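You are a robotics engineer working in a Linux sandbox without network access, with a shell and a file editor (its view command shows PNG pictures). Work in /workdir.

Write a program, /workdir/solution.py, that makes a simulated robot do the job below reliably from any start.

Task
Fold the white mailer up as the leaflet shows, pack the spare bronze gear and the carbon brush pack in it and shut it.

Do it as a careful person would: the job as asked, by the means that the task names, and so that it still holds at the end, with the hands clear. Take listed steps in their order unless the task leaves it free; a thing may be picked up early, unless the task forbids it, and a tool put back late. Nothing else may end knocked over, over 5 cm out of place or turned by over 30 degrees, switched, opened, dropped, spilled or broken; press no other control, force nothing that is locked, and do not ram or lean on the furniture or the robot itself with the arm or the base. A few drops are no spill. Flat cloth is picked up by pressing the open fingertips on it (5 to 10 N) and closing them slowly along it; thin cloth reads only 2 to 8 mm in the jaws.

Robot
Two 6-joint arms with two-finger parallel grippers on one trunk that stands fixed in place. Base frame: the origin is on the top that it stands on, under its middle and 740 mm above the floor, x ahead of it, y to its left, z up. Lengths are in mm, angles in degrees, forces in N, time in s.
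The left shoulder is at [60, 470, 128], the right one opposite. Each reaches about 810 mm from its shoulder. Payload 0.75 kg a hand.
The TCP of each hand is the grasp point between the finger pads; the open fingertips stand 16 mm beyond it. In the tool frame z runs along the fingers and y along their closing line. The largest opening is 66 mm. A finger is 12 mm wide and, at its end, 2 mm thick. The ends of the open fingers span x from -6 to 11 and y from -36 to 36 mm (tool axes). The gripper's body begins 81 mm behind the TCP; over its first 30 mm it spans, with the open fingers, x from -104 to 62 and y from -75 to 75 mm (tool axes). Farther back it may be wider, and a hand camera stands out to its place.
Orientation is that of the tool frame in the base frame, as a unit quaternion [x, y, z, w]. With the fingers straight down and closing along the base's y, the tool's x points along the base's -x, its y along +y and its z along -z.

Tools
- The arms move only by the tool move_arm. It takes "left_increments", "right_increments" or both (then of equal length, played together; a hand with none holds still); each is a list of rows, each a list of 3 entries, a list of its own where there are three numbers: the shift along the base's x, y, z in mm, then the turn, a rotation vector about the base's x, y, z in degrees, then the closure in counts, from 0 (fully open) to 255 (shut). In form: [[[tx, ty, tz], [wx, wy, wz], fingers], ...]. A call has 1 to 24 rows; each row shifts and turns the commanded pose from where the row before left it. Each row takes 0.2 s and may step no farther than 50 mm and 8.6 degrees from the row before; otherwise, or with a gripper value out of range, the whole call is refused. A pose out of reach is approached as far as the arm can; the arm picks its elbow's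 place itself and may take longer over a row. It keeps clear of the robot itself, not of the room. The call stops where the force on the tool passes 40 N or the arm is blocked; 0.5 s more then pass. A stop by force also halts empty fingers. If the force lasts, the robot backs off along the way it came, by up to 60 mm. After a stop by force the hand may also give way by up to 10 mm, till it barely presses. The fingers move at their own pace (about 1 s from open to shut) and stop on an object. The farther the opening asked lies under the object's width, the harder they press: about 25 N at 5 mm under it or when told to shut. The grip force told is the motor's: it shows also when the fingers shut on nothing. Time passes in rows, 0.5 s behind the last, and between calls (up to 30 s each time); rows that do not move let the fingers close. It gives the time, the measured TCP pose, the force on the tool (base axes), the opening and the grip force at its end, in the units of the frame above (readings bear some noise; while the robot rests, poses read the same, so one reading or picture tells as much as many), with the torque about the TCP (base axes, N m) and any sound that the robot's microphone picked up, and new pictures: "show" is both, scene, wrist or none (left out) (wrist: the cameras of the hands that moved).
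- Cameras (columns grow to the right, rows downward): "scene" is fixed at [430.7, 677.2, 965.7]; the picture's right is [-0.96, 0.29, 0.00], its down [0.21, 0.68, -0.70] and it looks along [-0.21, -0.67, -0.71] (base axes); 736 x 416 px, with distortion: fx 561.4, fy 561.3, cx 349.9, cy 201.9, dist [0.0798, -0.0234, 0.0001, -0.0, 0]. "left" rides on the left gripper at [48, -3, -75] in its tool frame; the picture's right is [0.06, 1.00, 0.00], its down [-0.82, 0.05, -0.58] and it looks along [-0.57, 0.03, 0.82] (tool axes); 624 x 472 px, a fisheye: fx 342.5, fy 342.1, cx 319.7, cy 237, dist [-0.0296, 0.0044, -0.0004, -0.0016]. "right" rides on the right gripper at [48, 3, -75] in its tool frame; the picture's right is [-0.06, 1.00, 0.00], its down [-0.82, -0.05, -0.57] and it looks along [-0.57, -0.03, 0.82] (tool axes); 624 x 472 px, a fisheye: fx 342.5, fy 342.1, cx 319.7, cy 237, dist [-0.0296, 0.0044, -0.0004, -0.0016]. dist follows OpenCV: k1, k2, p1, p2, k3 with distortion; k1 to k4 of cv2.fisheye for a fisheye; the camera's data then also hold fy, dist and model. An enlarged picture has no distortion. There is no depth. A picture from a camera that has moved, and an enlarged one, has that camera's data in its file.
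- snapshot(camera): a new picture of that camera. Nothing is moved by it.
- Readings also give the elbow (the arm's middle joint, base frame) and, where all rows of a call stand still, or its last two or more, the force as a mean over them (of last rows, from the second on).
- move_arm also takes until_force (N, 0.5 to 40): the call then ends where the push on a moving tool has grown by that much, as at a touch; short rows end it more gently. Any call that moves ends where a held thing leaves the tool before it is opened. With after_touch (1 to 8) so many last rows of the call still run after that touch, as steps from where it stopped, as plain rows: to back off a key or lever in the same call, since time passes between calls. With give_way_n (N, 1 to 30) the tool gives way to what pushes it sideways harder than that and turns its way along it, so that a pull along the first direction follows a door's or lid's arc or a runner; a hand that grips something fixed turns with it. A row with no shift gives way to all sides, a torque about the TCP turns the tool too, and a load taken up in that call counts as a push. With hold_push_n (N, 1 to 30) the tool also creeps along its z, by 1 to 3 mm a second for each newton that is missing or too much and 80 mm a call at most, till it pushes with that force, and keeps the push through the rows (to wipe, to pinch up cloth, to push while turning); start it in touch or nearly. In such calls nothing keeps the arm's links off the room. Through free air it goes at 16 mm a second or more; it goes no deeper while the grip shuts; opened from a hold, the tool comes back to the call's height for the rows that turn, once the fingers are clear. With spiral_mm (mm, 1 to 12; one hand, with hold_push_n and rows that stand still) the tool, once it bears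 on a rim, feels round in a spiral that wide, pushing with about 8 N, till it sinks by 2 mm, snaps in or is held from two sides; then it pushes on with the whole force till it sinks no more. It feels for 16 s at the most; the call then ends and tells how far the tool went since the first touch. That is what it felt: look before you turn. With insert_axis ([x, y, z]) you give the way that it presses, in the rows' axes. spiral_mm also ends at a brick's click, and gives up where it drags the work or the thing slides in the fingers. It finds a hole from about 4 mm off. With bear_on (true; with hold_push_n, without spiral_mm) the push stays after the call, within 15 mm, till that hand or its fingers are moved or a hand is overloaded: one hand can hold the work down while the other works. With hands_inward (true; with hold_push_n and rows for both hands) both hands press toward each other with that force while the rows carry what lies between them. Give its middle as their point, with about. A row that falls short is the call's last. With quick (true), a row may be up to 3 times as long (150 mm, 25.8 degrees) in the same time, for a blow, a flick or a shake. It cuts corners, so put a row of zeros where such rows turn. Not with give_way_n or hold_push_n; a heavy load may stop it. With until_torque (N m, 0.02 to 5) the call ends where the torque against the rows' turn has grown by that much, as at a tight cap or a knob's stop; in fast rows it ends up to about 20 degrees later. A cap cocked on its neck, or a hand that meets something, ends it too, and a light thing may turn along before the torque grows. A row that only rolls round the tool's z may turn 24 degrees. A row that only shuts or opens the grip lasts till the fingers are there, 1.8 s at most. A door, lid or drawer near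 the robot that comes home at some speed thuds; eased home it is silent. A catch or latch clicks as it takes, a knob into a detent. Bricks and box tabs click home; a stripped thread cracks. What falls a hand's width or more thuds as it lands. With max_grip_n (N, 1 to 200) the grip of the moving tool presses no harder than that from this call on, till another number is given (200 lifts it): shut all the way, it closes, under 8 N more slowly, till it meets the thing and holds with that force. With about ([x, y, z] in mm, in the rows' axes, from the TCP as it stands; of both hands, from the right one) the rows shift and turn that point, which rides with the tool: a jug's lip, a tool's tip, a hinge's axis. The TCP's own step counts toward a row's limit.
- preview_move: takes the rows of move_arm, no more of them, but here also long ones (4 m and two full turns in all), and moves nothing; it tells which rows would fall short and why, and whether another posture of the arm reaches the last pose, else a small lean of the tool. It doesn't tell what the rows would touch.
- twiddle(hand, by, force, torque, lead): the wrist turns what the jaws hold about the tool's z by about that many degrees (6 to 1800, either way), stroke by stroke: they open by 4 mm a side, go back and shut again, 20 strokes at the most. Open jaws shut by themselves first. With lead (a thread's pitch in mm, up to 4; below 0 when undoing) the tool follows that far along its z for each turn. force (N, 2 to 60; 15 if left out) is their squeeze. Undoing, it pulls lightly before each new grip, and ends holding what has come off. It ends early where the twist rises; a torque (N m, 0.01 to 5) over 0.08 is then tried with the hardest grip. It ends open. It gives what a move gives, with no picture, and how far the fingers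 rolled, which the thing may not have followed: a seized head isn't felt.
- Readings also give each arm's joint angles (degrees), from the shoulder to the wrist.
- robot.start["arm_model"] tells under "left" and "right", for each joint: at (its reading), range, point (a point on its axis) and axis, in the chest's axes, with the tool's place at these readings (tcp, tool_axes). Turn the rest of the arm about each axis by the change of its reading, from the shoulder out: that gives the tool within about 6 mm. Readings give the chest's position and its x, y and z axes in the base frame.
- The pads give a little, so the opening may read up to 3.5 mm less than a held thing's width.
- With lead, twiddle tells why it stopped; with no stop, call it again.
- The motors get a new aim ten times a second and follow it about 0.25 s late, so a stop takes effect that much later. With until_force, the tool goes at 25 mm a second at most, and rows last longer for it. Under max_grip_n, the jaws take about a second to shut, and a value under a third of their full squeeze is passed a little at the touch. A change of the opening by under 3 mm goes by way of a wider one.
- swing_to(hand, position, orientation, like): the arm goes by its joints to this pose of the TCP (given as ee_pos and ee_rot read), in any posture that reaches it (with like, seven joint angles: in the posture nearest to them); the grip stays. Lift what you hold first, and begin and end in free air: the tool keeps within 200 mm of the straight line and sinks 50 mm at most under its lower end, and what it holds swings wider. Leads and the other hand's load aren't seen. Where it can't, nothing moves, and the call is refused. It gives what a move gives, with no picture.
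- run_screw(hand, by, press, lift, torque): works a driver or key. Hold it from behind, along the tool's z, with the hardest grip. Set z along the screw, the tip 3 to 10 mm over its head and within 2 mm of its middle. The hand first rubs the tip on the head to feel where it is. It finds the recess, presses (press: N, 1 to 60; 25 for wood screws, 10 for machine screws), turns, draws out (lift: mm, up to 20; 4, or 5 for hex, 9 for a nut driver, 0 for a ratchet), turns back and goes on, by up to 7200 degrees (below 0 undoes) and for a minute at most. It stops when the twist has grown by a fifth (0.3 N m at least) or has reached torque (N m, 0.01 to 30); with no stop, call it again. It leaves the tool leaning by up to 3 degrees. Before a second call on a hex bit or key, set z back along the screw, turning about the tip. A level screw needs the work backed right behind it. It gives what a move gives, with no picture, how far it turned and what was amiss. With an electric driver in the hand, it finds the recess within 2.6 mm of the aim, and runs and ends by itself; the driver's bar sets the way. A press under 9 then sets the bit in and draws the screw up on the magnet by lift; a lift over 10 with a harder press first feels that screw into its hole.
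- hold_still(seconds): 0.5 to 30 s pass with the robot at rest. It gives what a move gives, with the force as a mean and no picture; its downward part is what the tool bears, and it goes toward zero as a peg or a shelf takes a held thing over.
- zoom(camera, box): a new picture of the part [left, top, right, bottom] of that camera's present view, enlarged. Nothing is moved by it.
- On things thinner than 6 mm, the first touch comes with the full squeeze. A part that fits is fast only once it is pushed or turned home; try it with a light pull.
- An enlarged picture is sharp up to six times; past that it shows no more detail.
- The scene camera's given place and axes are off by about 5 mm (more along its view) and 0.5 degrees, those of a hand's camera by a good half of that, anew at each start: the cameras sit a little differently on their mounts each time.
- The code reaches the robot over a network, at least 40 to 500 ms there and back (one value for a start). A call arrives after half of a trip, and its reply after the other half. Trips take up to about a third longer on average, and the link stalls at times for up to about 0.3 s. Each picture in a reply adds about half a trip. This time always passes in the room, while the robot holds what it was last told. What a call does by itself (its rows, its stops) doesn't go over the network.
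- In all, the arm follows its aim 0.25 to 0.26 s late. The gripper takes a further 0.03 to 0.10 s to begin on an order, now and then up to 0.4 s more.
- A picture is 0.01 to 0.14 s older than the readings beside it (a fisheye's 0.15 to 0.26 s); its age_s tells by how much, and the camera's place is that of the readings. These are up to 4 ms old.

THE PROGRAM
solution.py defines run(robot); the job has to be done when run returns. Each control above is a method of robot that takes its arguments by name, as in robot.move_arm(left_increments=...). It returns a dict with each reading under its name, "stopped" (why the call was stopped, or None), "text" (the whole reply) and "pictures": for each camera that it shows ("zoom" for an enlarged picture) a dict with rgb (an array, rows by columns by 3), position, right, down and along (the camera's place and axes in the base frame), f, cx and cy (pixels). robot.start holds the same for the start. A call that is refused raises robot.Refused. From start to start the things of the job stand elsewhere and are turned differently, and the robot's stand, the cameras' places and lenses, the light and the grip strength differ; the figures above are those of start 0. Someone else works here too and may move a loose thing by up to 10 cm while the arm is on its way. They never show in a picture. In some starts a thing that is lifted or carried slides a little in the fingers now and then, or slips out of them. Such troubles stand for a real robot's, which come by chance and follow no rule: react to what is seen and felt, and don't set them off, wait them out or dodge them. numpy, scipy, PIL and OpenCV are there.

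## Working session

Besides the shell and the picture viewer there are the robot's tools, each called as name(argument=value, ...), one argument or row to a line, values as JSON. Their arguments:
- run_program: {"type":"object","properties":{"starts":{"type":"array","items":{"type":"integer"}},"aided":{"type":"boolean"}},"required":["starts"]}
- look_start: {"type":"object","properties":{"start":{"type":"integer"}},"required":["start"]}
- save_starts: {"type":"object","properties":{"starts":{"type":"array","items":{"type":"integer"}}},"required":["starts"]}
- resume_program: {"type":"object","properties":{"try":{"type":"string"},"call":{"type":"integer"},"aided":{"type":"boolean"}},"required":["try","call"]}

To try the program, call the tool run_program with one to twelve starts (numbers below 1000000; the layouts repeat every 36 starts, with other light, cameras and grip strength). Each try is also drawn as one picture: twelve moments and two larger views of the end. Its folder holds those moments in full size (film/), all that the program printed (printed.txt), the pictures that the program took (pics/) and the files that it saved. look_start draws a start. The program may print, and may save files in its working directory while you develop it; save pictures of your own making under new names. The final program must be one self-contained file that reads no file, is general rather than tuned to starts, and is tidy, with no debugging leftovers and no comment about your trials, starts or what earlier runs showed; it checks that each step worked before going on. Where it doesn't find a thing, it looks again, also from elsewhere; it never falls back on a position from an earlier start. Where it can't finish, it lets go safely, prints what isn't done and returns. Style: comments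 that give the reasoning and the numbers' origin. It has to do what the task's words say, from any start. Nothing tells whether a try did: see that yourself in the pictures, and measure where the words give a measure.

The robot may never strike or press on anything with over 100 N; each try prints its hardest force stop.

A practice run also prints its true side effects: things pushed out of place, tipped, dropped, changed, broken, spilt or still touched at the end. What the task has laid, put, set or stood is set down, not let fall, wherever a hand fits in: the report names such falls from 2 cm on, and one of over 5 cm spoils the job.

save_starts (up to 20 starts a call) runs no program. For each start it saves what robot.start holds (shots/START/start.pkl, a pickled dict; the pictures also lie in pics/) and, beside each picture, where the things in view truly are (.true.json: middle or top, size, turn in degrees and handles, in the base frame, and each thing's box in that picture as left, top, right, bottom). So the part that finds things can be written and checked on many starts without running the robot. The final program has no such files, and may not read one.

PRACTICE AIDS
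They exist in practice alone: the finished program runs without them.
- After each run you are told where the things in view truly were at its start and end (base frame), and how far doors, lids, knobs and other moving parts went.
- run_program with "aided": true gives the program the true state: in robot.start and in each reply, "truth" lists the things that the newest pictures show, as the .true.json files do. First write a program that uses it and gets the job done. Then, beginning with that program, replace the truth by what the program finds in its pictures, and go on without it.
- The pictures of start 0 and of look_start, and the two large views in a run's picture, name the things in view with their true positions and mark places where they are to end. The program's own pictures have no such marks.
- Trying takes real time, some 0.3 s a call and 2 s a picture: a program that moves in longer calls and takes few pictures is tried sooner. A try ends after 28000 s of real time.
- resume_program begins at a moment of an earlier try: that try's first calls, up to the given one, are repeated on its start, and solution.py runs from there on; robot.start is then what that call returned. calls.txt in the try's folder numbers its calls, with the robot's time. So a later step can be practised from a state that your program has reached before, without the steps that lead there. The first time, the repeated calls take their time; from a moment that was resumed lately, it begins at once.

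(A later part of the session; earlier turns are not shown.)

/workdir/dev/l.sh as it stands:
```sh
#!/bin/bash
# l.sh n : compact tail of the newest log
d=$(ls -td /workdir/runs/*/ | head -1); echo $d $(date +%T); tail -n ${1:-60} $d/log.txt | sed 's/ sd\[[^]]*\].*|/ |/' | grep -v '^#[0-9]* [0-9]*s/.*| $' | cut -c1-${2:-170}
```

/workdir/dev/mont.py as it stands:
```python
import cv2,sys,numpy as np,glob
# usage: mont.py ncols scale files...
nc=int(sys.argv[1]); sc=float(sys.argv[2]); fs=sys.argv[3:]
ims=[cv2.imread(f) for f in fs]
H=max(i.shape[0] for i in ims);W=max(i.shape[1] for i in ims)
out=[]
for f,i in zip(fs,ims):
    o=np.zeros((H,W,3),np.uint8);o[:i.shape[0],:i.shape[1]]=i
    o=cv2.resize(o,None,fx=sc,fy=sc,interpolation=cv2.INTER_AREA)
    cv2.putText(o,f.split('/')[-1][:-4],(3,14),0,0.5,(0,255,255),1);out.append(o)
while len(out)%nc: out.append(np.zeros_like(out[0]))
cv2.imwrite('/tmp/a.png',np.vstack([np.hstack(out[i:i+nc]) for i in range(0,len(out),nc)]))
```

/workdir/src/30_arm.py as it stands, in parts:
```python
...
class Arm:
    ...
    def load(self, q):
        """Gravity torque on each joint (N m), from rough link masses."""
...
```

resume_program(
  try="070_start32",
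  call=289,
  aided=true,
)

```text
start 32: the program ran to its end; ended at 556 s after 16 calls; force stops 0; side effects: none; picture: runs/071_start32/film.png
truly, at the start (base frame, mm): white mailer middle [247.0, 25.0, 2.0], turned 93.0 degrees; spare bronze gear middle [277.0, -340.0, 8.0], turned -72.0 degrees; white mailer inside top [243.0, 25.0, 3.0], turned 93.0 degrees; carbon brush pack middle [60.0, -215.0, 9.0], turned 138.0 degrees; white mailer front wall middle [325.0, 29.0, 2.0], turned to 0.0 degrees (shut 90.0, open 0.0); white mailer left front ear middle [329.0, -72.0, 2.0], turned to -0.0 degrees (shut 90.0, open 0.0); white mailer left outer wall middle [253.0, -87.0, 2.0], turned to -0.0 degrees (shut 90.0, open 0.0); white mailer left wall top middle [254.0, -119.0, 2.0], turned to -0.0 degrees (shut 90.0, open 0.0); white mailer back wall middle [169.0, 22.0, 2.0], turned to -0.0 degrees (shut 90.0, open 0.0); white mailer left back ear middle [176.0, -79.0, 2.0], turned to 0.0 degrees (shut 90.0, open 0.0); white mailer left inner wall middle [256.0, -151.0, 2.0], turned to -0.0 degrees (shut 90.0, open 0.0); white mailer right front ear middle [319.0, 130.0, 2.0], turned to -0.0 degrees (shut 90.0, open 0.0); white mailer right outer wall middle [242.0, 138.0, 2.0], turned to -0.0 degrees (shut 90.0, open 0.0); white mailer right back ear middle [166.0, 123.0, 2.0], turned to 0.0 degrees (shut 90.0, open 0.0); white mailer right wall top middle [240.0, 170.0, 2.0], turned to -0.0 degrees (shut 90.0, open 0.0); white mailer lid middle [93.0, 18.0, 2.0], turned to -0.0 degrees (shut 90.0, open 0.0)
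truly, at the end (base frame, mm): white mailer middle [216.0, 6.0, 1.0], turned 91.0 degrees; spare bronze gear middle [225.0, 27.0, 11.0], turned -73.0 degrees; carbon brush pack middle [42.0, -160.0, 9.0], turned 140.0 degrees; white mailer right wall top middle [215.0, 86.0, 59.0], turned to 89.6 degrees (shut 90.0, open 0.0); white mailer right front ear middle [245.0, 87.0, 31.0], turned to 89.4 degrees (shut 90.0, open 0.0); white mailer right outer wall middle [215.0, 90.0, 31.0], turned to 89.5 degrees (shut 90.0, open 0.0); white mailer right inner wall middle [215.0, 83.0, 31.0], turned to 89.7 degrees (shut 90.0, open 0.0); white mailer left wall top middle [217.0, -74.0, 59.0], turned to 94.1 degrees (shut 90.0, open 0.0); white mailer right lid wing middle [214.0, 74.0, 37.0], turned to 101.0 degrees (shut 90.0, open 0.0); white mailer left outer wall middle [217.0, -77.0, 31.0], turned to 89.5 degrees (shut 90.0, open 0.0); white mailer left front ear middle [247.0, -73.0, 31.0], turned to 89.4 degrees (shut 90.0, open 0.0); white mailer left inner wall middle [217.0, -70.0, 31.0], turned to 85.2 degrees (shut 90.0, open 0.0); white mailer left lid wing middle [215.0, -61.0, 37.0], turned to 103.2 degrees (shut 90.0, open 0.0); white mailer left back ear middle [190.0, -74.0, 28.0], turned to 89.4 degrees (shut 90.0, open 0.0); white mailer lid middle [215.0, 6.0, 57.0], turned to 91.4 degrees (shut 90.0, open 0.0); white mailer tuck flap middle [262.0, 7.0, 29.0], turned to 88.0 degrees (shut 90.0, open 0.0)
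truly, parts that move: white mailer front wall turns from 90 (shut) to 0 (open) degrees: 0 at the start, 0 to 85.5 on the way, 84.2 at the end; white mailer left front ear turns from 90 (shut) to 0 (open) degrees: -0 at the start, -0 to 89.4 on the way, 89.4 at the end; white mailer left outer wall turns from 90 (shut) to 0 (open) degrees: -0 at the start, -0 to 89.5 on the way, 89.5 at the end; white mailer left wall top turns from 90 (shut) to 0 (open) degrees: -0 at the start, -0 to 95.1 on the way, 94.1 at the end; white mailer back wall turns from 90 (shut) to 0 (open) degrees: -0 at the start, -0 to 91.3 on the way, 91.3 at the end; white mailer left back ear turns from 90 (shut) to 0 (open) degrees: 0 at the start, 0 to 89.4 on the way, 89.4 at the end; white mailer left inner wall turns from 90 (shut) to 0 (open) degrees: -0 at the start, -0 to 85.2 on the way, 85.2 at the end; white mailer right front ear turns from 90 (shut) to 0 (open) degrees: -0 at the start, -0 to 90 on the way, 89.4 at the end
```

```bash
cd /workdir; dev/l.sh 30; d=$(ls -d runs/* | tail -1); python3 dev/mont.py 2 1 $(ls $d/pics/*zoom.png | tail -6)
```

```text
/workdir/runs/071_start32/ 17:39:22
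{'front': np.float64(85.47561539862377), 'back': np.float64(88.08593274362943), 'lid': np.float64(-6.53239906488246), 'flap': np.float64(68.00000000000001), 'front ear+':
#290 525s/158 L[89.3 11.  80. ] e[ 0.3 -1.  -0.5] F[2 3 4] w55.0 R[ -4.7  82.  120.2] e[ 0.3  0.2 -0.4] F[1 1 4] | M(215,7,1) y90 t0 front=86 t-=95 back=86 fe+=89 o+=90 b
#291 527s/162 L[81.6 12.8 62.1] e[ 2.6  0.8 -4.4] F[ 3  2 22] w55.0 | t+=90 i+=90
== checkpoint p call 291
#292 531s/175 R[ -3.4 -18.9 112.6] e[ 1.6  1.4 -0.4] F[-13   4  -2] w54.1 | M(216,7,1) y90 t0 back=91 lid=42 flap=67
#293 see zoom | 
#294 534s/185 R[ -5.3 -18.2 102.7] e[-0.3 -7.3  0.9] F[ 0 -3  5] w34.9 | o+=90 lid=46 flap=107
#295 see zoom | 
== checkpoint q call 295
#296 537s/194 R[ -5.7 -29.1  76. ] e[-0.7 -6.8  0.5] F[-16  10   1] w34.9 | fe-=89 lid=67 flap=108
#297 see zoom | 
== checkpoint r call 297
#298 540s/206 R[ -3.3 -41.9  61.3] e[1.7 5.  0.8] F[ 3  0 14] | front=84 lid=92 flap=88
#299 see zoom | 
== checkpoint s call 299
#301 545s/222 R[-150.2  -22.4  129.1] e[-0.2 -2.4 -0.9] F[ 9 -6  1] | o-=90
#302 547s/225 L[78.8 12.4 91.9] e[-0.2  0.4  0.4] F[ 1  0 -8] w55.0 | M(216,6,1) y91 t0 o+=90
#303 550s/228 L[149.9 -19.   94.2] e[-0.1  1.  -0.8] F[ 6  6 -2] | be-=89 i-=85
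#305 see zoom | 
== checkpoint z call 305
```

View /tmp/a.png

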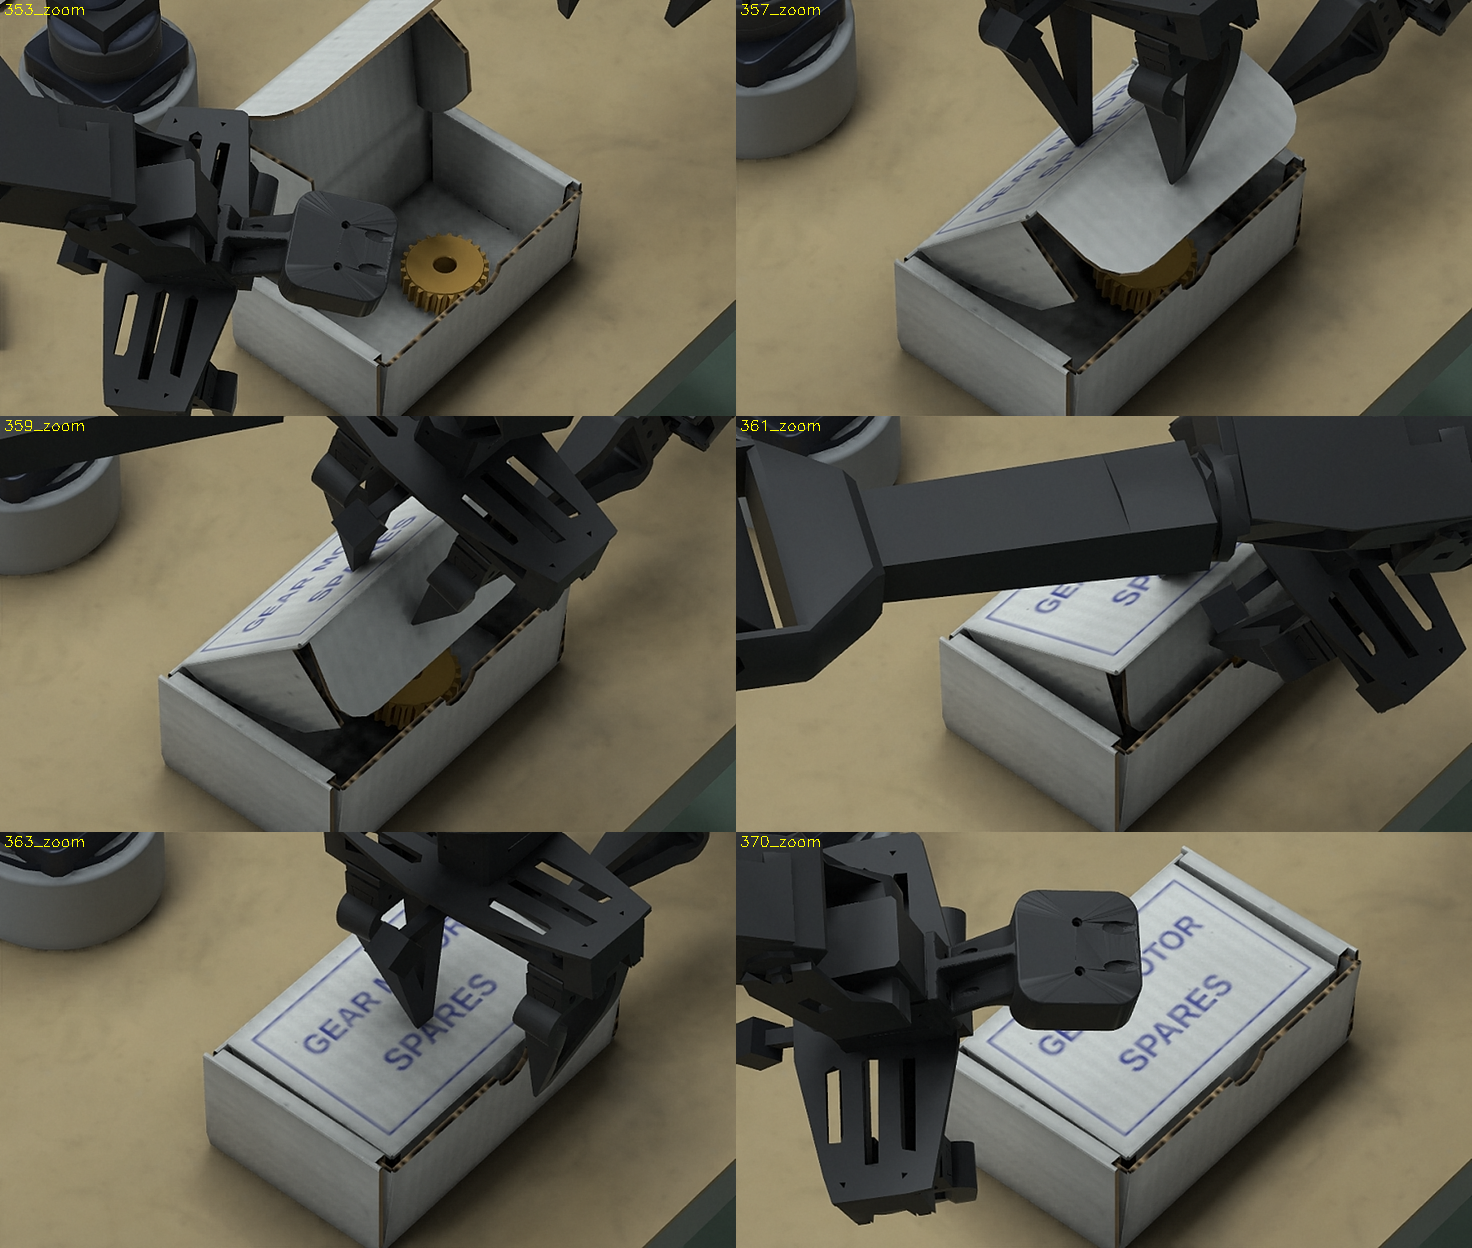

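```bash
cd /workdir
cp -r src bak/src_071; python3 - <<'E'
import json,glob
for s in range(36):
    T={}
    for f in glob.glob(f'shots/{s}/pics/*.true.json'):
        for t in json.load(open(f))['things']: T[t['name']]=t
    print(s,'; '.join(f"{n[:18]} {[round(v) for v in t['centre'][:2]]} {round(t['yaw'])}" for n,t in sorted(T.items()) if not n.startswith('white mailer ')))
E
cat src/40_tracker.py; cat dev/e21.py dev/e23.py dev/e24.py dev/e25.py dev/e27.py dev/e28.py
```

```text
0 carbon brush pack [133, -237] 85; spare bronze gear [14, -265] -96; white mailer [238, -30] 102
1 carbon brush pack [75, -135] 38; spare bronze gear [158, -294] -13; white mailer [179, 40] 121
2 carbon brush pack [169, -112] 91; spare bronze gear [39, -128] 49; white mailer [201, 163] 60
3 carbon brush pack [214, -303] -50; spare bronze gear [327, -222] 83; white mailer [193, 19] 54
4 carbon brush pack [109, -278] -34; spare bronze gear [151, -163] -1; white mailer [271, 137] 95
5 carbon brush pack [37, -128] -50; spare bronze gear [156, -218] -158; white mailer [221, 126] 103
6 carbon brush pack [9, -127] -4; spare bronze gear [139, -175] -70; white mailer [184, 131] 114
7 carbon brush pack [-4, -201] -104; spare bronze gear [100, -226] 54; white mailer [178, 26] 103
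8 carbon brush pack [236, -333] 26; spare bronze gear [59, -282] -42; white mailer [148, -18] 98
9 carbon brush pack [339, -214] 145; spare bronze gear [68, -198] 114; white mailer [265, 104] 69
10 carbon brush pack [33, -241] 81; spare bronze gear [228, -277] -133; white mailer [224, 83] 127
11 spare bronze gear [170, -243] -128; white mailer [214, 117] 123
12 carbon brush pack [80, -225] 59; spare bronze gear [177, -223] -77; white mailer [189, 21] 116
13 carbon brush pack [15, -268] 66; spare bronze gear [192, -319] 16; white mailer [237, 1] 68
14 carbon brush pack [230, -427] -132; spare bronze gear [83, -320] -109; white mailer [162, 7] 62
15 carbon brush pack [18, -252] 0; spare bronze gear [172, -201] 98; white mailer [223, 96] 64
16 carbon brush pack [236, -234] -130; spare bronze gear [22, -104] -8; white mailer [189, 172] 128
17 carbon brush pack [152, -339] -165; spare bronze gear [45, -252] 66; white mailer [246, -22] 78
18 carbon brush pack [20, -177] -100; spare bronze gear [119, -224] 170; white mailer [177, 11] 75
19 carbon brush pack [144, -238] -65; spare bronze gear [46, -159] -162; white mailer [158, 55] 59
20 carbon brush pack [-2, -127] -162; spare bronze gear [117, -208] -133; white mailer [188, 96] 69
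21 carbon brush pack [235, -359] 130; spare bronze gear [-1, -263] 57; white mailer [189, -2] 111
22 carbon brush pack [197, -210] 5; spare bronze gear [62, -134] 116; white mailer [184, 50] 76
23 carbon brush pack [184, -243] 174; spare bronze gear [72, -209] 57; white mailer [215, 63] 94
24 carbon brush pack [166, -330] 93; spare bronze gear [156, -242] 40; white mailer [292, -15] 83
25 carbon brush pack [0, -201] -167; spare bronze gear [250, -226] -122; white mailer [213, 17] 119
26 carbon brush pack [217, -126] -134; spare bronze gear [15, -146] -125; white mailer [191, 117] 55
27 carbon brush pack [27, -141] -93; spare bronze gear [207, -269] -6; white mailer [173, 36] 79
28 carbon brush pack [235, 170] 131; leaflet [392, -110] -91; spare bronze gear [55, 216] -100; white mailer [-4, -154] -99
29 carbon brush pack [46, -224] 176; spare bronze gear [242, -245] 131; white mailer [198, 109] 124
30 spare bronze gear [271, -242] -104; white mailer [249, 65] 73
31 carbon brush pack [280, -250] -118; white mailer [177, 54] 61
32 carbon brush pack [60, -215] 138; spare bronze gear [277, -340] -72; white mailer [247, 25] 93
33 carbon brush pack [96, -293] -30; spare bronze gear [37, -129] -55; white mailer [195, 60] 93
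34 carbon brush pack [249, -224] -2; spare bronze gear [133, -177] -122; white mailer [280, 72] 121
35 carbon brush pack [139, -362] -165; spare bronze gear [57, -269] -99; white mailer [144, 60] 122


# ---------------------------------------------------------------- seeing
# One Kalman filter holds the mailer's place (x, y, yaw), its creases, both arms' calibration and the
# scene camera's error. Every picture is matched against the mailer's cut edges.
PLACE = slice(0, 3)
CREASES = slice(3, 3 + len(HINGES))
ARM_STATE = {'left': slice(19, 35), 'right': slice(35, 51)}
SCENE_STATE = slice(51, 57)
STATES = 57


def finger_rim():
    """Points and directions along three edges of each open finger, as its own camera sees them (tool frame)."""
    edges = np.array([[(15.3, 47.3, -14.9), (8.85, 35.3, 15.1)], [(8.85, 32.8, 15.1), (-.6, 32.8, 15.1)],
                      [(-.6, 32.8, 15.1), (-10.7, 35.4, -14.9)]])
    t = np.linspace(.12, .88, 8)[:, None]
    points = [(a + t * (b - a)) * [1, s, 1] for s in (1, -1) for a, b in edges]
    ways = [np.tile(s * unit(b - a) * [1, s, 1], (len(t), 1)) for s in (1, -1) for a, b in edges]
    return np.vstack(points), np.vstack(ways)


RIM, RIM_WAY = finger_rim()


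class Tracker:
    def __init__(self, arms):
        self.arms = arms
        self.x = np.zeros(STATES)
        spread = np.zeros(STATES)
        for hand in HANDS:
            self.x[ARM_STATE[hand]], spread[ARM_STATE[hand]] = ARM_MEAN, ARM_SPREAD
        spread[SCENE_STATE] = np.r_[[6.0] * 3, np.radians([0.5] * 3)]
        self.P = np.diag(spread ** 2)
        self.loosen(CREASES, 1e-3)

    def loosen(self, index, spread):
        """Forget what is known of some states, down to this spread."""
        index = np.arange(STATES)[index]
        self.P[index, :] = self.P[:, index] = 0
        self.P[index, index] = np.square(spread)

    def put(self, x, y, yaw, mm, degrees):
        self.x[PLACE] = x, y, yaw
        self.loosen(PLACE, [mm, mm, np.radians(degrees)])

    def may_have_slid(self, mm, degrees):
        self.P[PLACE, PLACE] += np.diag(np.square([mm, mm, np.radians(degrees)]))

    def expect(self, spread, **angles):
        for name, angle in angles.items():
            i = CREASES.start + HINGES.index(name)
            self.x[i] = angle
            self.loosen([i], spread)

    def frame(self, x=None):
        x = self.x if x is None else x
        return turn(EZ, x[2]), np.array([x[0], x[1], 0.0])

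    def angles(self, x=None):
        return dict(zip(HINGES, (self.x if x is None else x)[CREASES]))

    def camera_pose(self, cam, source, x=None):
        """True pose of a picture's camera; states beyond the filter's own are this picture's joint play."""
        x = self.x if x is None else x
        if source == 'scene':
            return cam.p + x[SCENE_STATE][:3], exp_rot(x[SCENE_STATE][3:]) @ cam.R
        arm, c = self.arms[source], x[ARM_STATE[source]]
        play = x[STATES:] if len(x) > STATES else 0.0
        p0, R0 = arm.forward(cam.q)[:2]
        p, R = arm.forward(cam.q + arm.error(cam.q, c) + play)[:2]
        return p + R @ (R0.T @ (cam.p - p0) + c[10:13]), R @ exp_rot(c[13:]) @ R0.T @ cam.R

    def camera_twists(self, cam, source, x):
        """Shift (about the origin) and turn of the camera for a unit change of each state."""
        out = np.zeros((len(x), 6))
        p = self.camera_pose(cam, source, x)[0]
        if source == 'scene':
            mount, first = np.eye(3), SCENE_STATE.start
        else:
            arm, first = self.arms[source], ARM_STATE[source].start
            _, mount, _, axes, points = arm.forward(cam.q + arm.error(cam.q, x[ARM_STATE[source]]))
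            joints = np.c_[np.cross(points, axes), axes]
            out[first:first + 6] = out[STATES:] = joints
            out[first + 6:first + 10] = (joints * arm.load(cam.q)[:, None])[1:5]
            first += 10
        out[first:first + 3, :3] = mount.T
        out[first + 3:first + 6] = np.c_[np.cross(p, mount.T), mount.T]
        return out

    def edges(self, x, eye):
        """The cut edges and folded outlines seen from a point: places, tangents, outward normals, state Jacobians,
        and whether the picture must darken outward there (card in front of card may be the darker of the two)."""
        M, origin = self.frame(x)
        poses = {n: (M @ R, M @ t + origin) for n, (R, t) in panel_poses(self.angles(x)).items()}
        parts, names = [], list(poses)
        for i, (name, (R, t)) in enumerate(poses.items()):
            e = CUT_EDGES[name]
            height = CARD if (R.T @ (eye - t))[2] > CARD / 2 else 0.0       # of the face toward the camera
            at, normal = np.c_[e[:, :2], np.full(len(e), height)] @ R.T + t, e[:, 2:] @ R[:, :2].T
            ray = (eye - at) / np.linalg.norm(eye - at, axis=1, keepdims=True)
            part = np.c_[at, normal, np.cross(normal, R[:, 2]), np.full((len(e), 2), i), (ray * normal).sum(1) > .3]
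            parts.append(part[np.abs(ray @ R[:, 2]) > 0.15])
            if name != 'floor':
                # A crease is an outline where both its panels lie to the same side of the line of sight.
                parent, (at, into), axis = PANELS[name][0], CREASE_LINES[name], R @ PANELS[name][2]
                at = at @ R.T + t
                side = np.cross(axis, eye - at)
                side /= np.linalg.norm(side, axis=1, keepdims=True)
                a, b = side @ R @ into, -side @ poses[parent][0] @ into
                normal = -np.sign(a + b)[:, None] * side
                part = np.c_[at + CARD / 2 * normal, normal, np.tile([*axis, i, names.index(parent), 0], (len(at), 1))]
                parts.append(part[a * b > 0.02])
        points, normals, tangents, owners, cut = np.split(np.vstack(parts), [3, 6, 9, 11], axis=1)
        ray, owner = eye - points, owners[:, 0]
        seen, backed = np.ones(len(points), bool), np.zeros(len(points), bool)
        for i, (name, (R, t)) in enumerate(poses.items()):
            local, to_eye = (points - t) @ R, ray @ R
            along = (CARD / 2 - local[:, 2]) / np.where(np.abs(to_eye[:, 2]) < 1e-6, 1e-6, to_eye[:, 2])
            hit = (owners != i).all(1) & (sample(*panel_mask(name, local[:, :2] + along[:, None] * to_eye[:, :2])) > 0)
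            seen &= ~(hit & (along > 0) & (along < 1))
            backed |= hit & (along <= 0)
        J = np.zeros((len(points), 3, CREASES.stop))
        J[:, 0, 0] = J[:, 1, 1] = 1
        J[:, :, 2] = np.cross(EZ, points - origin)
        for i, name in enumerate(PANELS):
            while name != 'floor':
                parent, at, axis = PANELS[name][:3]
                R, t = poses[name]
                J[owner == i, :, CREASES.start + HINGES.index(name)] = np.radians(
                    np.cross(R @ axis, points[owner == i] - R @ at - t))
                name = parent
        return points[seen], tangents[seen], normals[seen], J[seen], (~backed | (cut[:, 0] > 0))[seen]

    def linearise(self, cam, source, x):
        """Pixel places and pixel normals of the visible edges, and how the states shift them along these."""
        pose = self.camera_pose(cam, source, x)
        points, tangents, normals, J, darkens = self.edges(x, pose[0])
        px = cam.project(points, pose)
        D = np.stack([cam.project(points + .1 * e, pose) - px for e in np.eye(3)], -1) / .1
        across = np.einsum('nij,nj->ni', D, tangents)[:, ::-1] * [1, -1]
        across /= np.linalg.norm(across, axis=1, keepdims=True) + 1e-9
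        g = np.einsum('ni,nij->nj', across, D)
        sense = np.sign((g * normals).sum(1))[:, None]
        across, g = across * sense, g * sense
        H = -np.c_[g, np.cross(points, g)] @ self.camera_twists(cam, source, x).T
        H[:, :CREASES.stop] = np.einsum('nj,njk->nk', g, J)
        inside = (px > 0).all(1) & (px < cam.rgb.shape[1::-1]).all(1) & ((points - pose[0]) @ pose[1][:, 2] > 15)
        return px[inside], across[inside], H[inside], darkens[inside]

    def match(self, cam, source, seed=0):
        """Fit the states to one picture. Returns (edge points that agree, edge points in view, x, P)."""
        light, clear = edge_images(cam.rgb)
        x0, P0 = self.x, self.P
        if source != 'scene':
            x0 = np.r_[x0, np.zeros(6)]
            P0 = np.block([[P0, np.zeros((STATES, 6))], [np.zeros((6, STATES)), np.diag(JOINT_PLAY ** 2)]])
        values, vectors = np.linalg.eigh(P0 / np.outer(*[np.sqrt(np.diag(P0))] * 2))
        root = np.sqrt(np.diag(P0))[:, None] * vectors * np.sqrt(np.maximum(values, 0))
        # y is the change of the states in units of their spread, so its prior is the unit normal.
        y, rng = np.zeros(len(x0)), np.random.default_rng(seed)
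        px, across, H, darkens = self.linearise(cam, source, x0)
        if len(px) < 15:
            return 0, 0, self.x, self.P
        reach = 2.5 * np.percentile(np.linalg.norm(H @ root, axis=1), 90)
        while reach > 8:
            # Too unsure for nearest-edge matching: try many likely states against the blurred picture.
            G = H @ root
            _, size, modes = np.linalg.svd(G, full_matrices=False)
            size = size[:8] / np.sqrt(len(px))
            tries = rng.normal(size=(2500, len(size))) * np.minimum(1.2, reach / 2.5 / size) @ modes[:len(size)]
            tries[0] = 0
            s = np.arange(-int(2 * reach), int(2 * reach) + 1.0)
            gain = step_profiles(cv2.GaussianBlur(light, (0, 0), reach / 14), clear, px, across, darkens, s, reach / 8)
            shift = np.clip(np.rint(tries @ G.T - s[0]), 0, len(s) - 1).astype(int)
            score = np.clip(gain, -.1, .3)[np.arange(len(px)), shift].sum(1) - .3 * ((y + tries) ** 2).sum(1)
            y = y + tries[np.argmax(score)]
            px, across, H, darkens = self.linearise(cam, source, x0 + root @ y)
            if len(px) < 15:
                return 0, 0, self.x, self.P
            reach *= 0.55
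        for reach in (8, 6, 4, 3, 2):
            s = np.arange(-reach - 1, reach + 1.1, .5)
            gain = step_profiles(light, clear, px, across, darkens, s, .5) * np.exp(-.5 * (s / reach) ** 2)
            k, i = gain[:, 1:-1].argmax(1) + 1, np.arange(len(px))
            a, b, c = gain[i, k - 1], gain[i, k], gain[i, k + 1]
            offset = s[k] + .25 * np.clip((a - c) / (a - 2 * b + c - 1e-9), -2, 2)
            in_view = sample(clear, px) > .9
            found = in_view & (b > .04)
            G, r, step = (H @ root)[found], offset[found], np.zeros(len(y))
            for _ in range(6):
                # Neighbouring points err together, so each counts as good to 1.5 px only.
                w = 1 / (1 + ((r - G @ step) / (.15 * reach + .2)) ** 2) / 1.5 ** 2
                A = G.T @ (G * w[:, None]) + np.eye(len(y))
                step = np.linalg.solve(A, G.T @ (w * r) - y)
            y = y + step
            fits = np.abs(r - G @ step) < 1
            agree, expected = int(fits.sum()), int((in_view & darkens).sum() + (fits & ~darkens[found]).sum())
            if reach > 2:
                px, across, H, darkens = self.linearise(cam, source, x0 + root @ y)
                if len(px) < 15:
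                    return 0, 0, self.x, self.P
        P = root @ np.linalg.solve(A, root.T)
        return agree, expected, (x0 + root @ y)[:STATES], P[:STATES, :STATES]

    def see_fingers(self, cam, hand):
        """The open fingers' outline shows how the camera truly sits on the hand."""
        p, R = self.arms[hand].forward(cam.q)[:2]
        pose = R.T @ (cam.p - p), R.T @ cam.R
        light = np.log(cv2.GaussianBlur(cam.rgb.max(2).astype(np.float32), (0, 0), .8) + 15)
        across = (cam.project(RIM + .1 * RIM_WAY, pose) - cam.project(RIM, pose))[:, ::-1] * [1, -1]
        across /= np.linalg.norm(across, axis=1, keepdims=True)
        shift = np.zeros(3)
        for count, mm, half in ((9, 1.0, 3.0), (4, .25, 1.5), (4, .08, 1.0)):
            tries = shift + mm * (np.indices([2 * count + 1] * 3).reshape(3, -1).T - count)
            px = cam.project(RIM - tries[:, None], pose)
            score = np.clip(sample(light, px - half * across) - sample(light, px + half * across), -.3, .8).mean(1)
            shift = tries[score.argmax()]
        if score.max() < 0.25:
            return False
        H = np.zeros((3, STATES))
        H[:, ARM_STATE[hand].stop - 6:ARM_STATE[hand].stop] = np.c_[np.eye(3), -skew(TIP - pose[0])]
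        gain = self.P @ H.T @ np.linalg.inv(H @ self.P @ H.T + 0.3 ** 2 * np.eye(3))
        self.accept(self.x + gain @ (shift - H @ self.x), self.P - gain @ H @ self.P)
        log(hand, 'fingers', shift, score.max())  # DEV
        return True

    def accept(self, x, P):
        self.x, self.P = x, (P + P.T) / 2 + 1e-12 * np.eye(STATES)
        for hand in HANDS:
            self.arms[hand].calibration = x[ARM_STATE[hand]]

    def update(self, cam, source, share=0.6):
        """Take a picture in if enough of the edges in view agree with it."""
        agree, in_view, x, P = max((self.match(cam, source, seed) for seed in range(2)), key=lambda m: m[0])
        good = agree >= max(15, share * in_view)
        if good:
            self.accept(x, P)
        debug_match(self, cam, source, agree, in_view, good, x)  # DEV
        return good


MASK_ORIGIN = np.array([-215.0, -115.0])    # a corner beyond the flat blank; the masks have 1 px per mm
MASKS = {}
for _name, _panel in PANELS.items():
    MASKS[_name] = cv2.fillPoly(np.zeros((376, 431), np.uint8), [np.rint(_panel[3] - MASK_ORIGIN).astype(np.int32)], 1)


def panel_mask(name, points):
    return MASKS[name], points - MASK_ORIGIN


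def edge_images(rgb):
    """The weakest colour channel (only white card is bright in it), and where the black robot isn't."""
    light = rgb.min(2).astype(np.float32)
    dark = (rgb.max(2) < 0.3 * np.percentile(light, 97)).astype(np.uint8)
    dark = cv2.dilate(cv2.morphologyEx(dark, cv2.MORPH_OPEN, np.ones((9, 9))), np.ones((7, 7)))
    clear = np.zeros_like(light)
    clear[3:-3, 3:-3] = 1 - dark[3:-3, 3:-3]
    return np.log(cv2.GaussianBlur(light, (0, 0), 0.7) + 20), clear


def step_profiles(light, clear, px, across, darkens, s, half):
    """How much the picture darkens outward, at offsets s along each edge point's normal."""
    inner = px[:, None] + (s - half)[None, :, None] * across[:, None]
    outer = px[:, None] + (s + half)[None, :, None] * across[:, None]
    step = (sample(light, inner) - sample(light, outer)) * sample(clear, inner) * sample(clear, outer)
    return np.where(darkens[:, None], step, np.abs(step))
@guarded
def run(robot):
    rig = restore(robot, '/workdir/runs/053_start32/ck_w.pkl'); tr = rig.tracker
    swing_lid(rig); look_over(rig); see(rig, 'zoom'); checkpoint(rig, 'b')
    if A('back wall') and A('back wall') < 60: return
    drag(rig, 215, 5); checkpoint(rig, 'F')
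@guarded
def run(robot):
    rig = restore(robot, '/workdir/runs/054_start32/ck_F.pkl'); tr = rig.tracker
    tr.expect(2, **{'back': 77, 'back ear+': -8, 'back ear-': -8, 'front': 75, 'front ear+': -15, 'front ear-': -15})
    hold_far_end(rig, 'left')
    fold_ear(rig, 'right', 'back'); see(rig, 'zoom', w=110); checkpoint(rig, 'a')
    sync(rig)
    fold_ear(rig, 'right', 'front'); see(rig, 'zoom', w=110); checkpoint(rig, 'b')
@guarded
def run(robot):
    rig = restore(robot, '/workdir/runs/060_start32/ck_s.pkl'); tr = rig.tracker
    lift(rig, 40, 'left')
    rig.move(left=Aim((170, 0, 80), leaning('left', 30, 0, 60)), right=Aim((-170, -10, 70), leaning('right', 25, 0, 45)))
    hold_far_end(rig, 'right')
    tr.expect(2, front=76, back=80)
    fold_ear(rig, 'left', 'back'); fold_ear(rig, 'left', 'front')
    lift(rig, 30, 'right')
    rig.move(right=[Aim((-170, -10, 70), leaning('right', 25, 0, 45), OPEN), lower_finger((-207, -20, 50), leaning('right', 15, 0, 90))],
             left=Aim((150, 0, 80), leaning('left', 25, 0, 0), OPEN))
    rig.look('left'); see(rig, 'zoom', w=110); checkpoint(rig, 'e')
    L = leaning('left', 33, 0, 90)
    rig.move(left=[Aim((115, 0, 70), L, SHUT), Aim((80, 0, 32), L)])
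    hold_down(rig, 'left', (62, 0), L, 15); checkpoint(rig, 's')
    hem = Hem(rig, 'right'); hem.grasp(); hem.break_top(); checkpoint(rig, 'a')
    lift(rig, 15, 'left'); rig.move(left=[Aim((85, 0, 40), L), Aim((135, 0, 65), L)])
    brace_walls(rig, 'left'); see(rig, 'zoom', w=110); checkpoint(rig, 'r')
    if A('left wall top') < 35: return
    hem.roll(); see(rig, 'zoom', w=110); checkpoint(rig, 'b')
@guarded
def run(robot):
    rig = restore(robot, '/workdir/runs/062_start32/ck_e.pkl'); tr = rig.tracker
    brace_walls(rig, 'left'); see(rig, 'zoom', w=110); checkpoint(rig, 's')
    if 0 < A('front wall') < 83 or 0 < A('back wall') < 83: return
    hem = Hem(rig, 'right'); hem.grasp(); hem.break_top(); checkpoint(rig, 'a')
    if A('left wall top') < 35: return
    hem.roll(); see(rig, 'zoom', w=110); checkpoint(rig, 'b')
@guarded
def run(robot):
    rig = restore(robot, '/workdir/runs/065_start32/ck_s.pkl'); tr = rig.tracker
    hem = Hem(rig, 'left'); hem.grasp(); hem.break_top(); checkpoint(rig, 'a')
    if 0 < A('right wall top') < 35: return
    hem.roll(); hem.latch(); withdraw(rig, 'right'); rig.look('left', 'right'); see(rig, 'zoom', w=110); checkpoint(rig, 'b')
@guarded
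def run(robot):
    rig = restore(robot, '/workdir/runs/066_start32/ck_b.pkl'); tr = rig.tracker
    rig.move(right=Aim((-200, -20, 100), gripping(EX), OPEN), left=Aim((215, -20, 95), leaning('left', 25, 0, 45)))
    pick(rig, 'right', (277, -340), EY, 48); stow(rig, 'right', 24, 48)
    rig.move(right=Aim((-200, -20, 100), gripping(EX), OPEN))
    pick(rig, 'right', (60, -215), compass(48), 36); stow(rig, 'right', -30, 36)
    rig.move(**{h: Aim((150 * k, -20, 95), leaning(h, 25, 0, 45), OPEN) for h, k in SIDE.items()}); tr.may_have_slid(3, 1.5); rig.look('left', 'right')
    see(rig, 'zoom', w=110); checkpoint(rig, 'k')
    for hand in ('left', 'right'):
        Hem(rig, OTHER[hand]).hold(); fold_wing(rig, hand); withdraw(rig, OTHER[hand])
    tr.may_have_slid(3, 1.5); rig.look('left'); see(rig, 'zoom', w=130, at=(0, 30, 70)); checkpoint(rig, 'w')
    if 0 < A('left lid wing') < 75 or 0 < A('right lid wing') < 75: return
    shut_lid(rig); see(rig, 'zoom', w=110)
```

```bash
cd /workdir; ls shots/0/pics; python3 dev/mont.py 3 0.9 $(for s in 0 1 3 5 8 11 14 17 21 25 28 33; do ls shots/$s/pics/*scene.png; done)
```

```text
000_left.json
000_left.png
000_left.true.json
000_right.json
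000_right.png
000_right.true.json
000_scene.json
000_scene.png
000_scene.true.json
```

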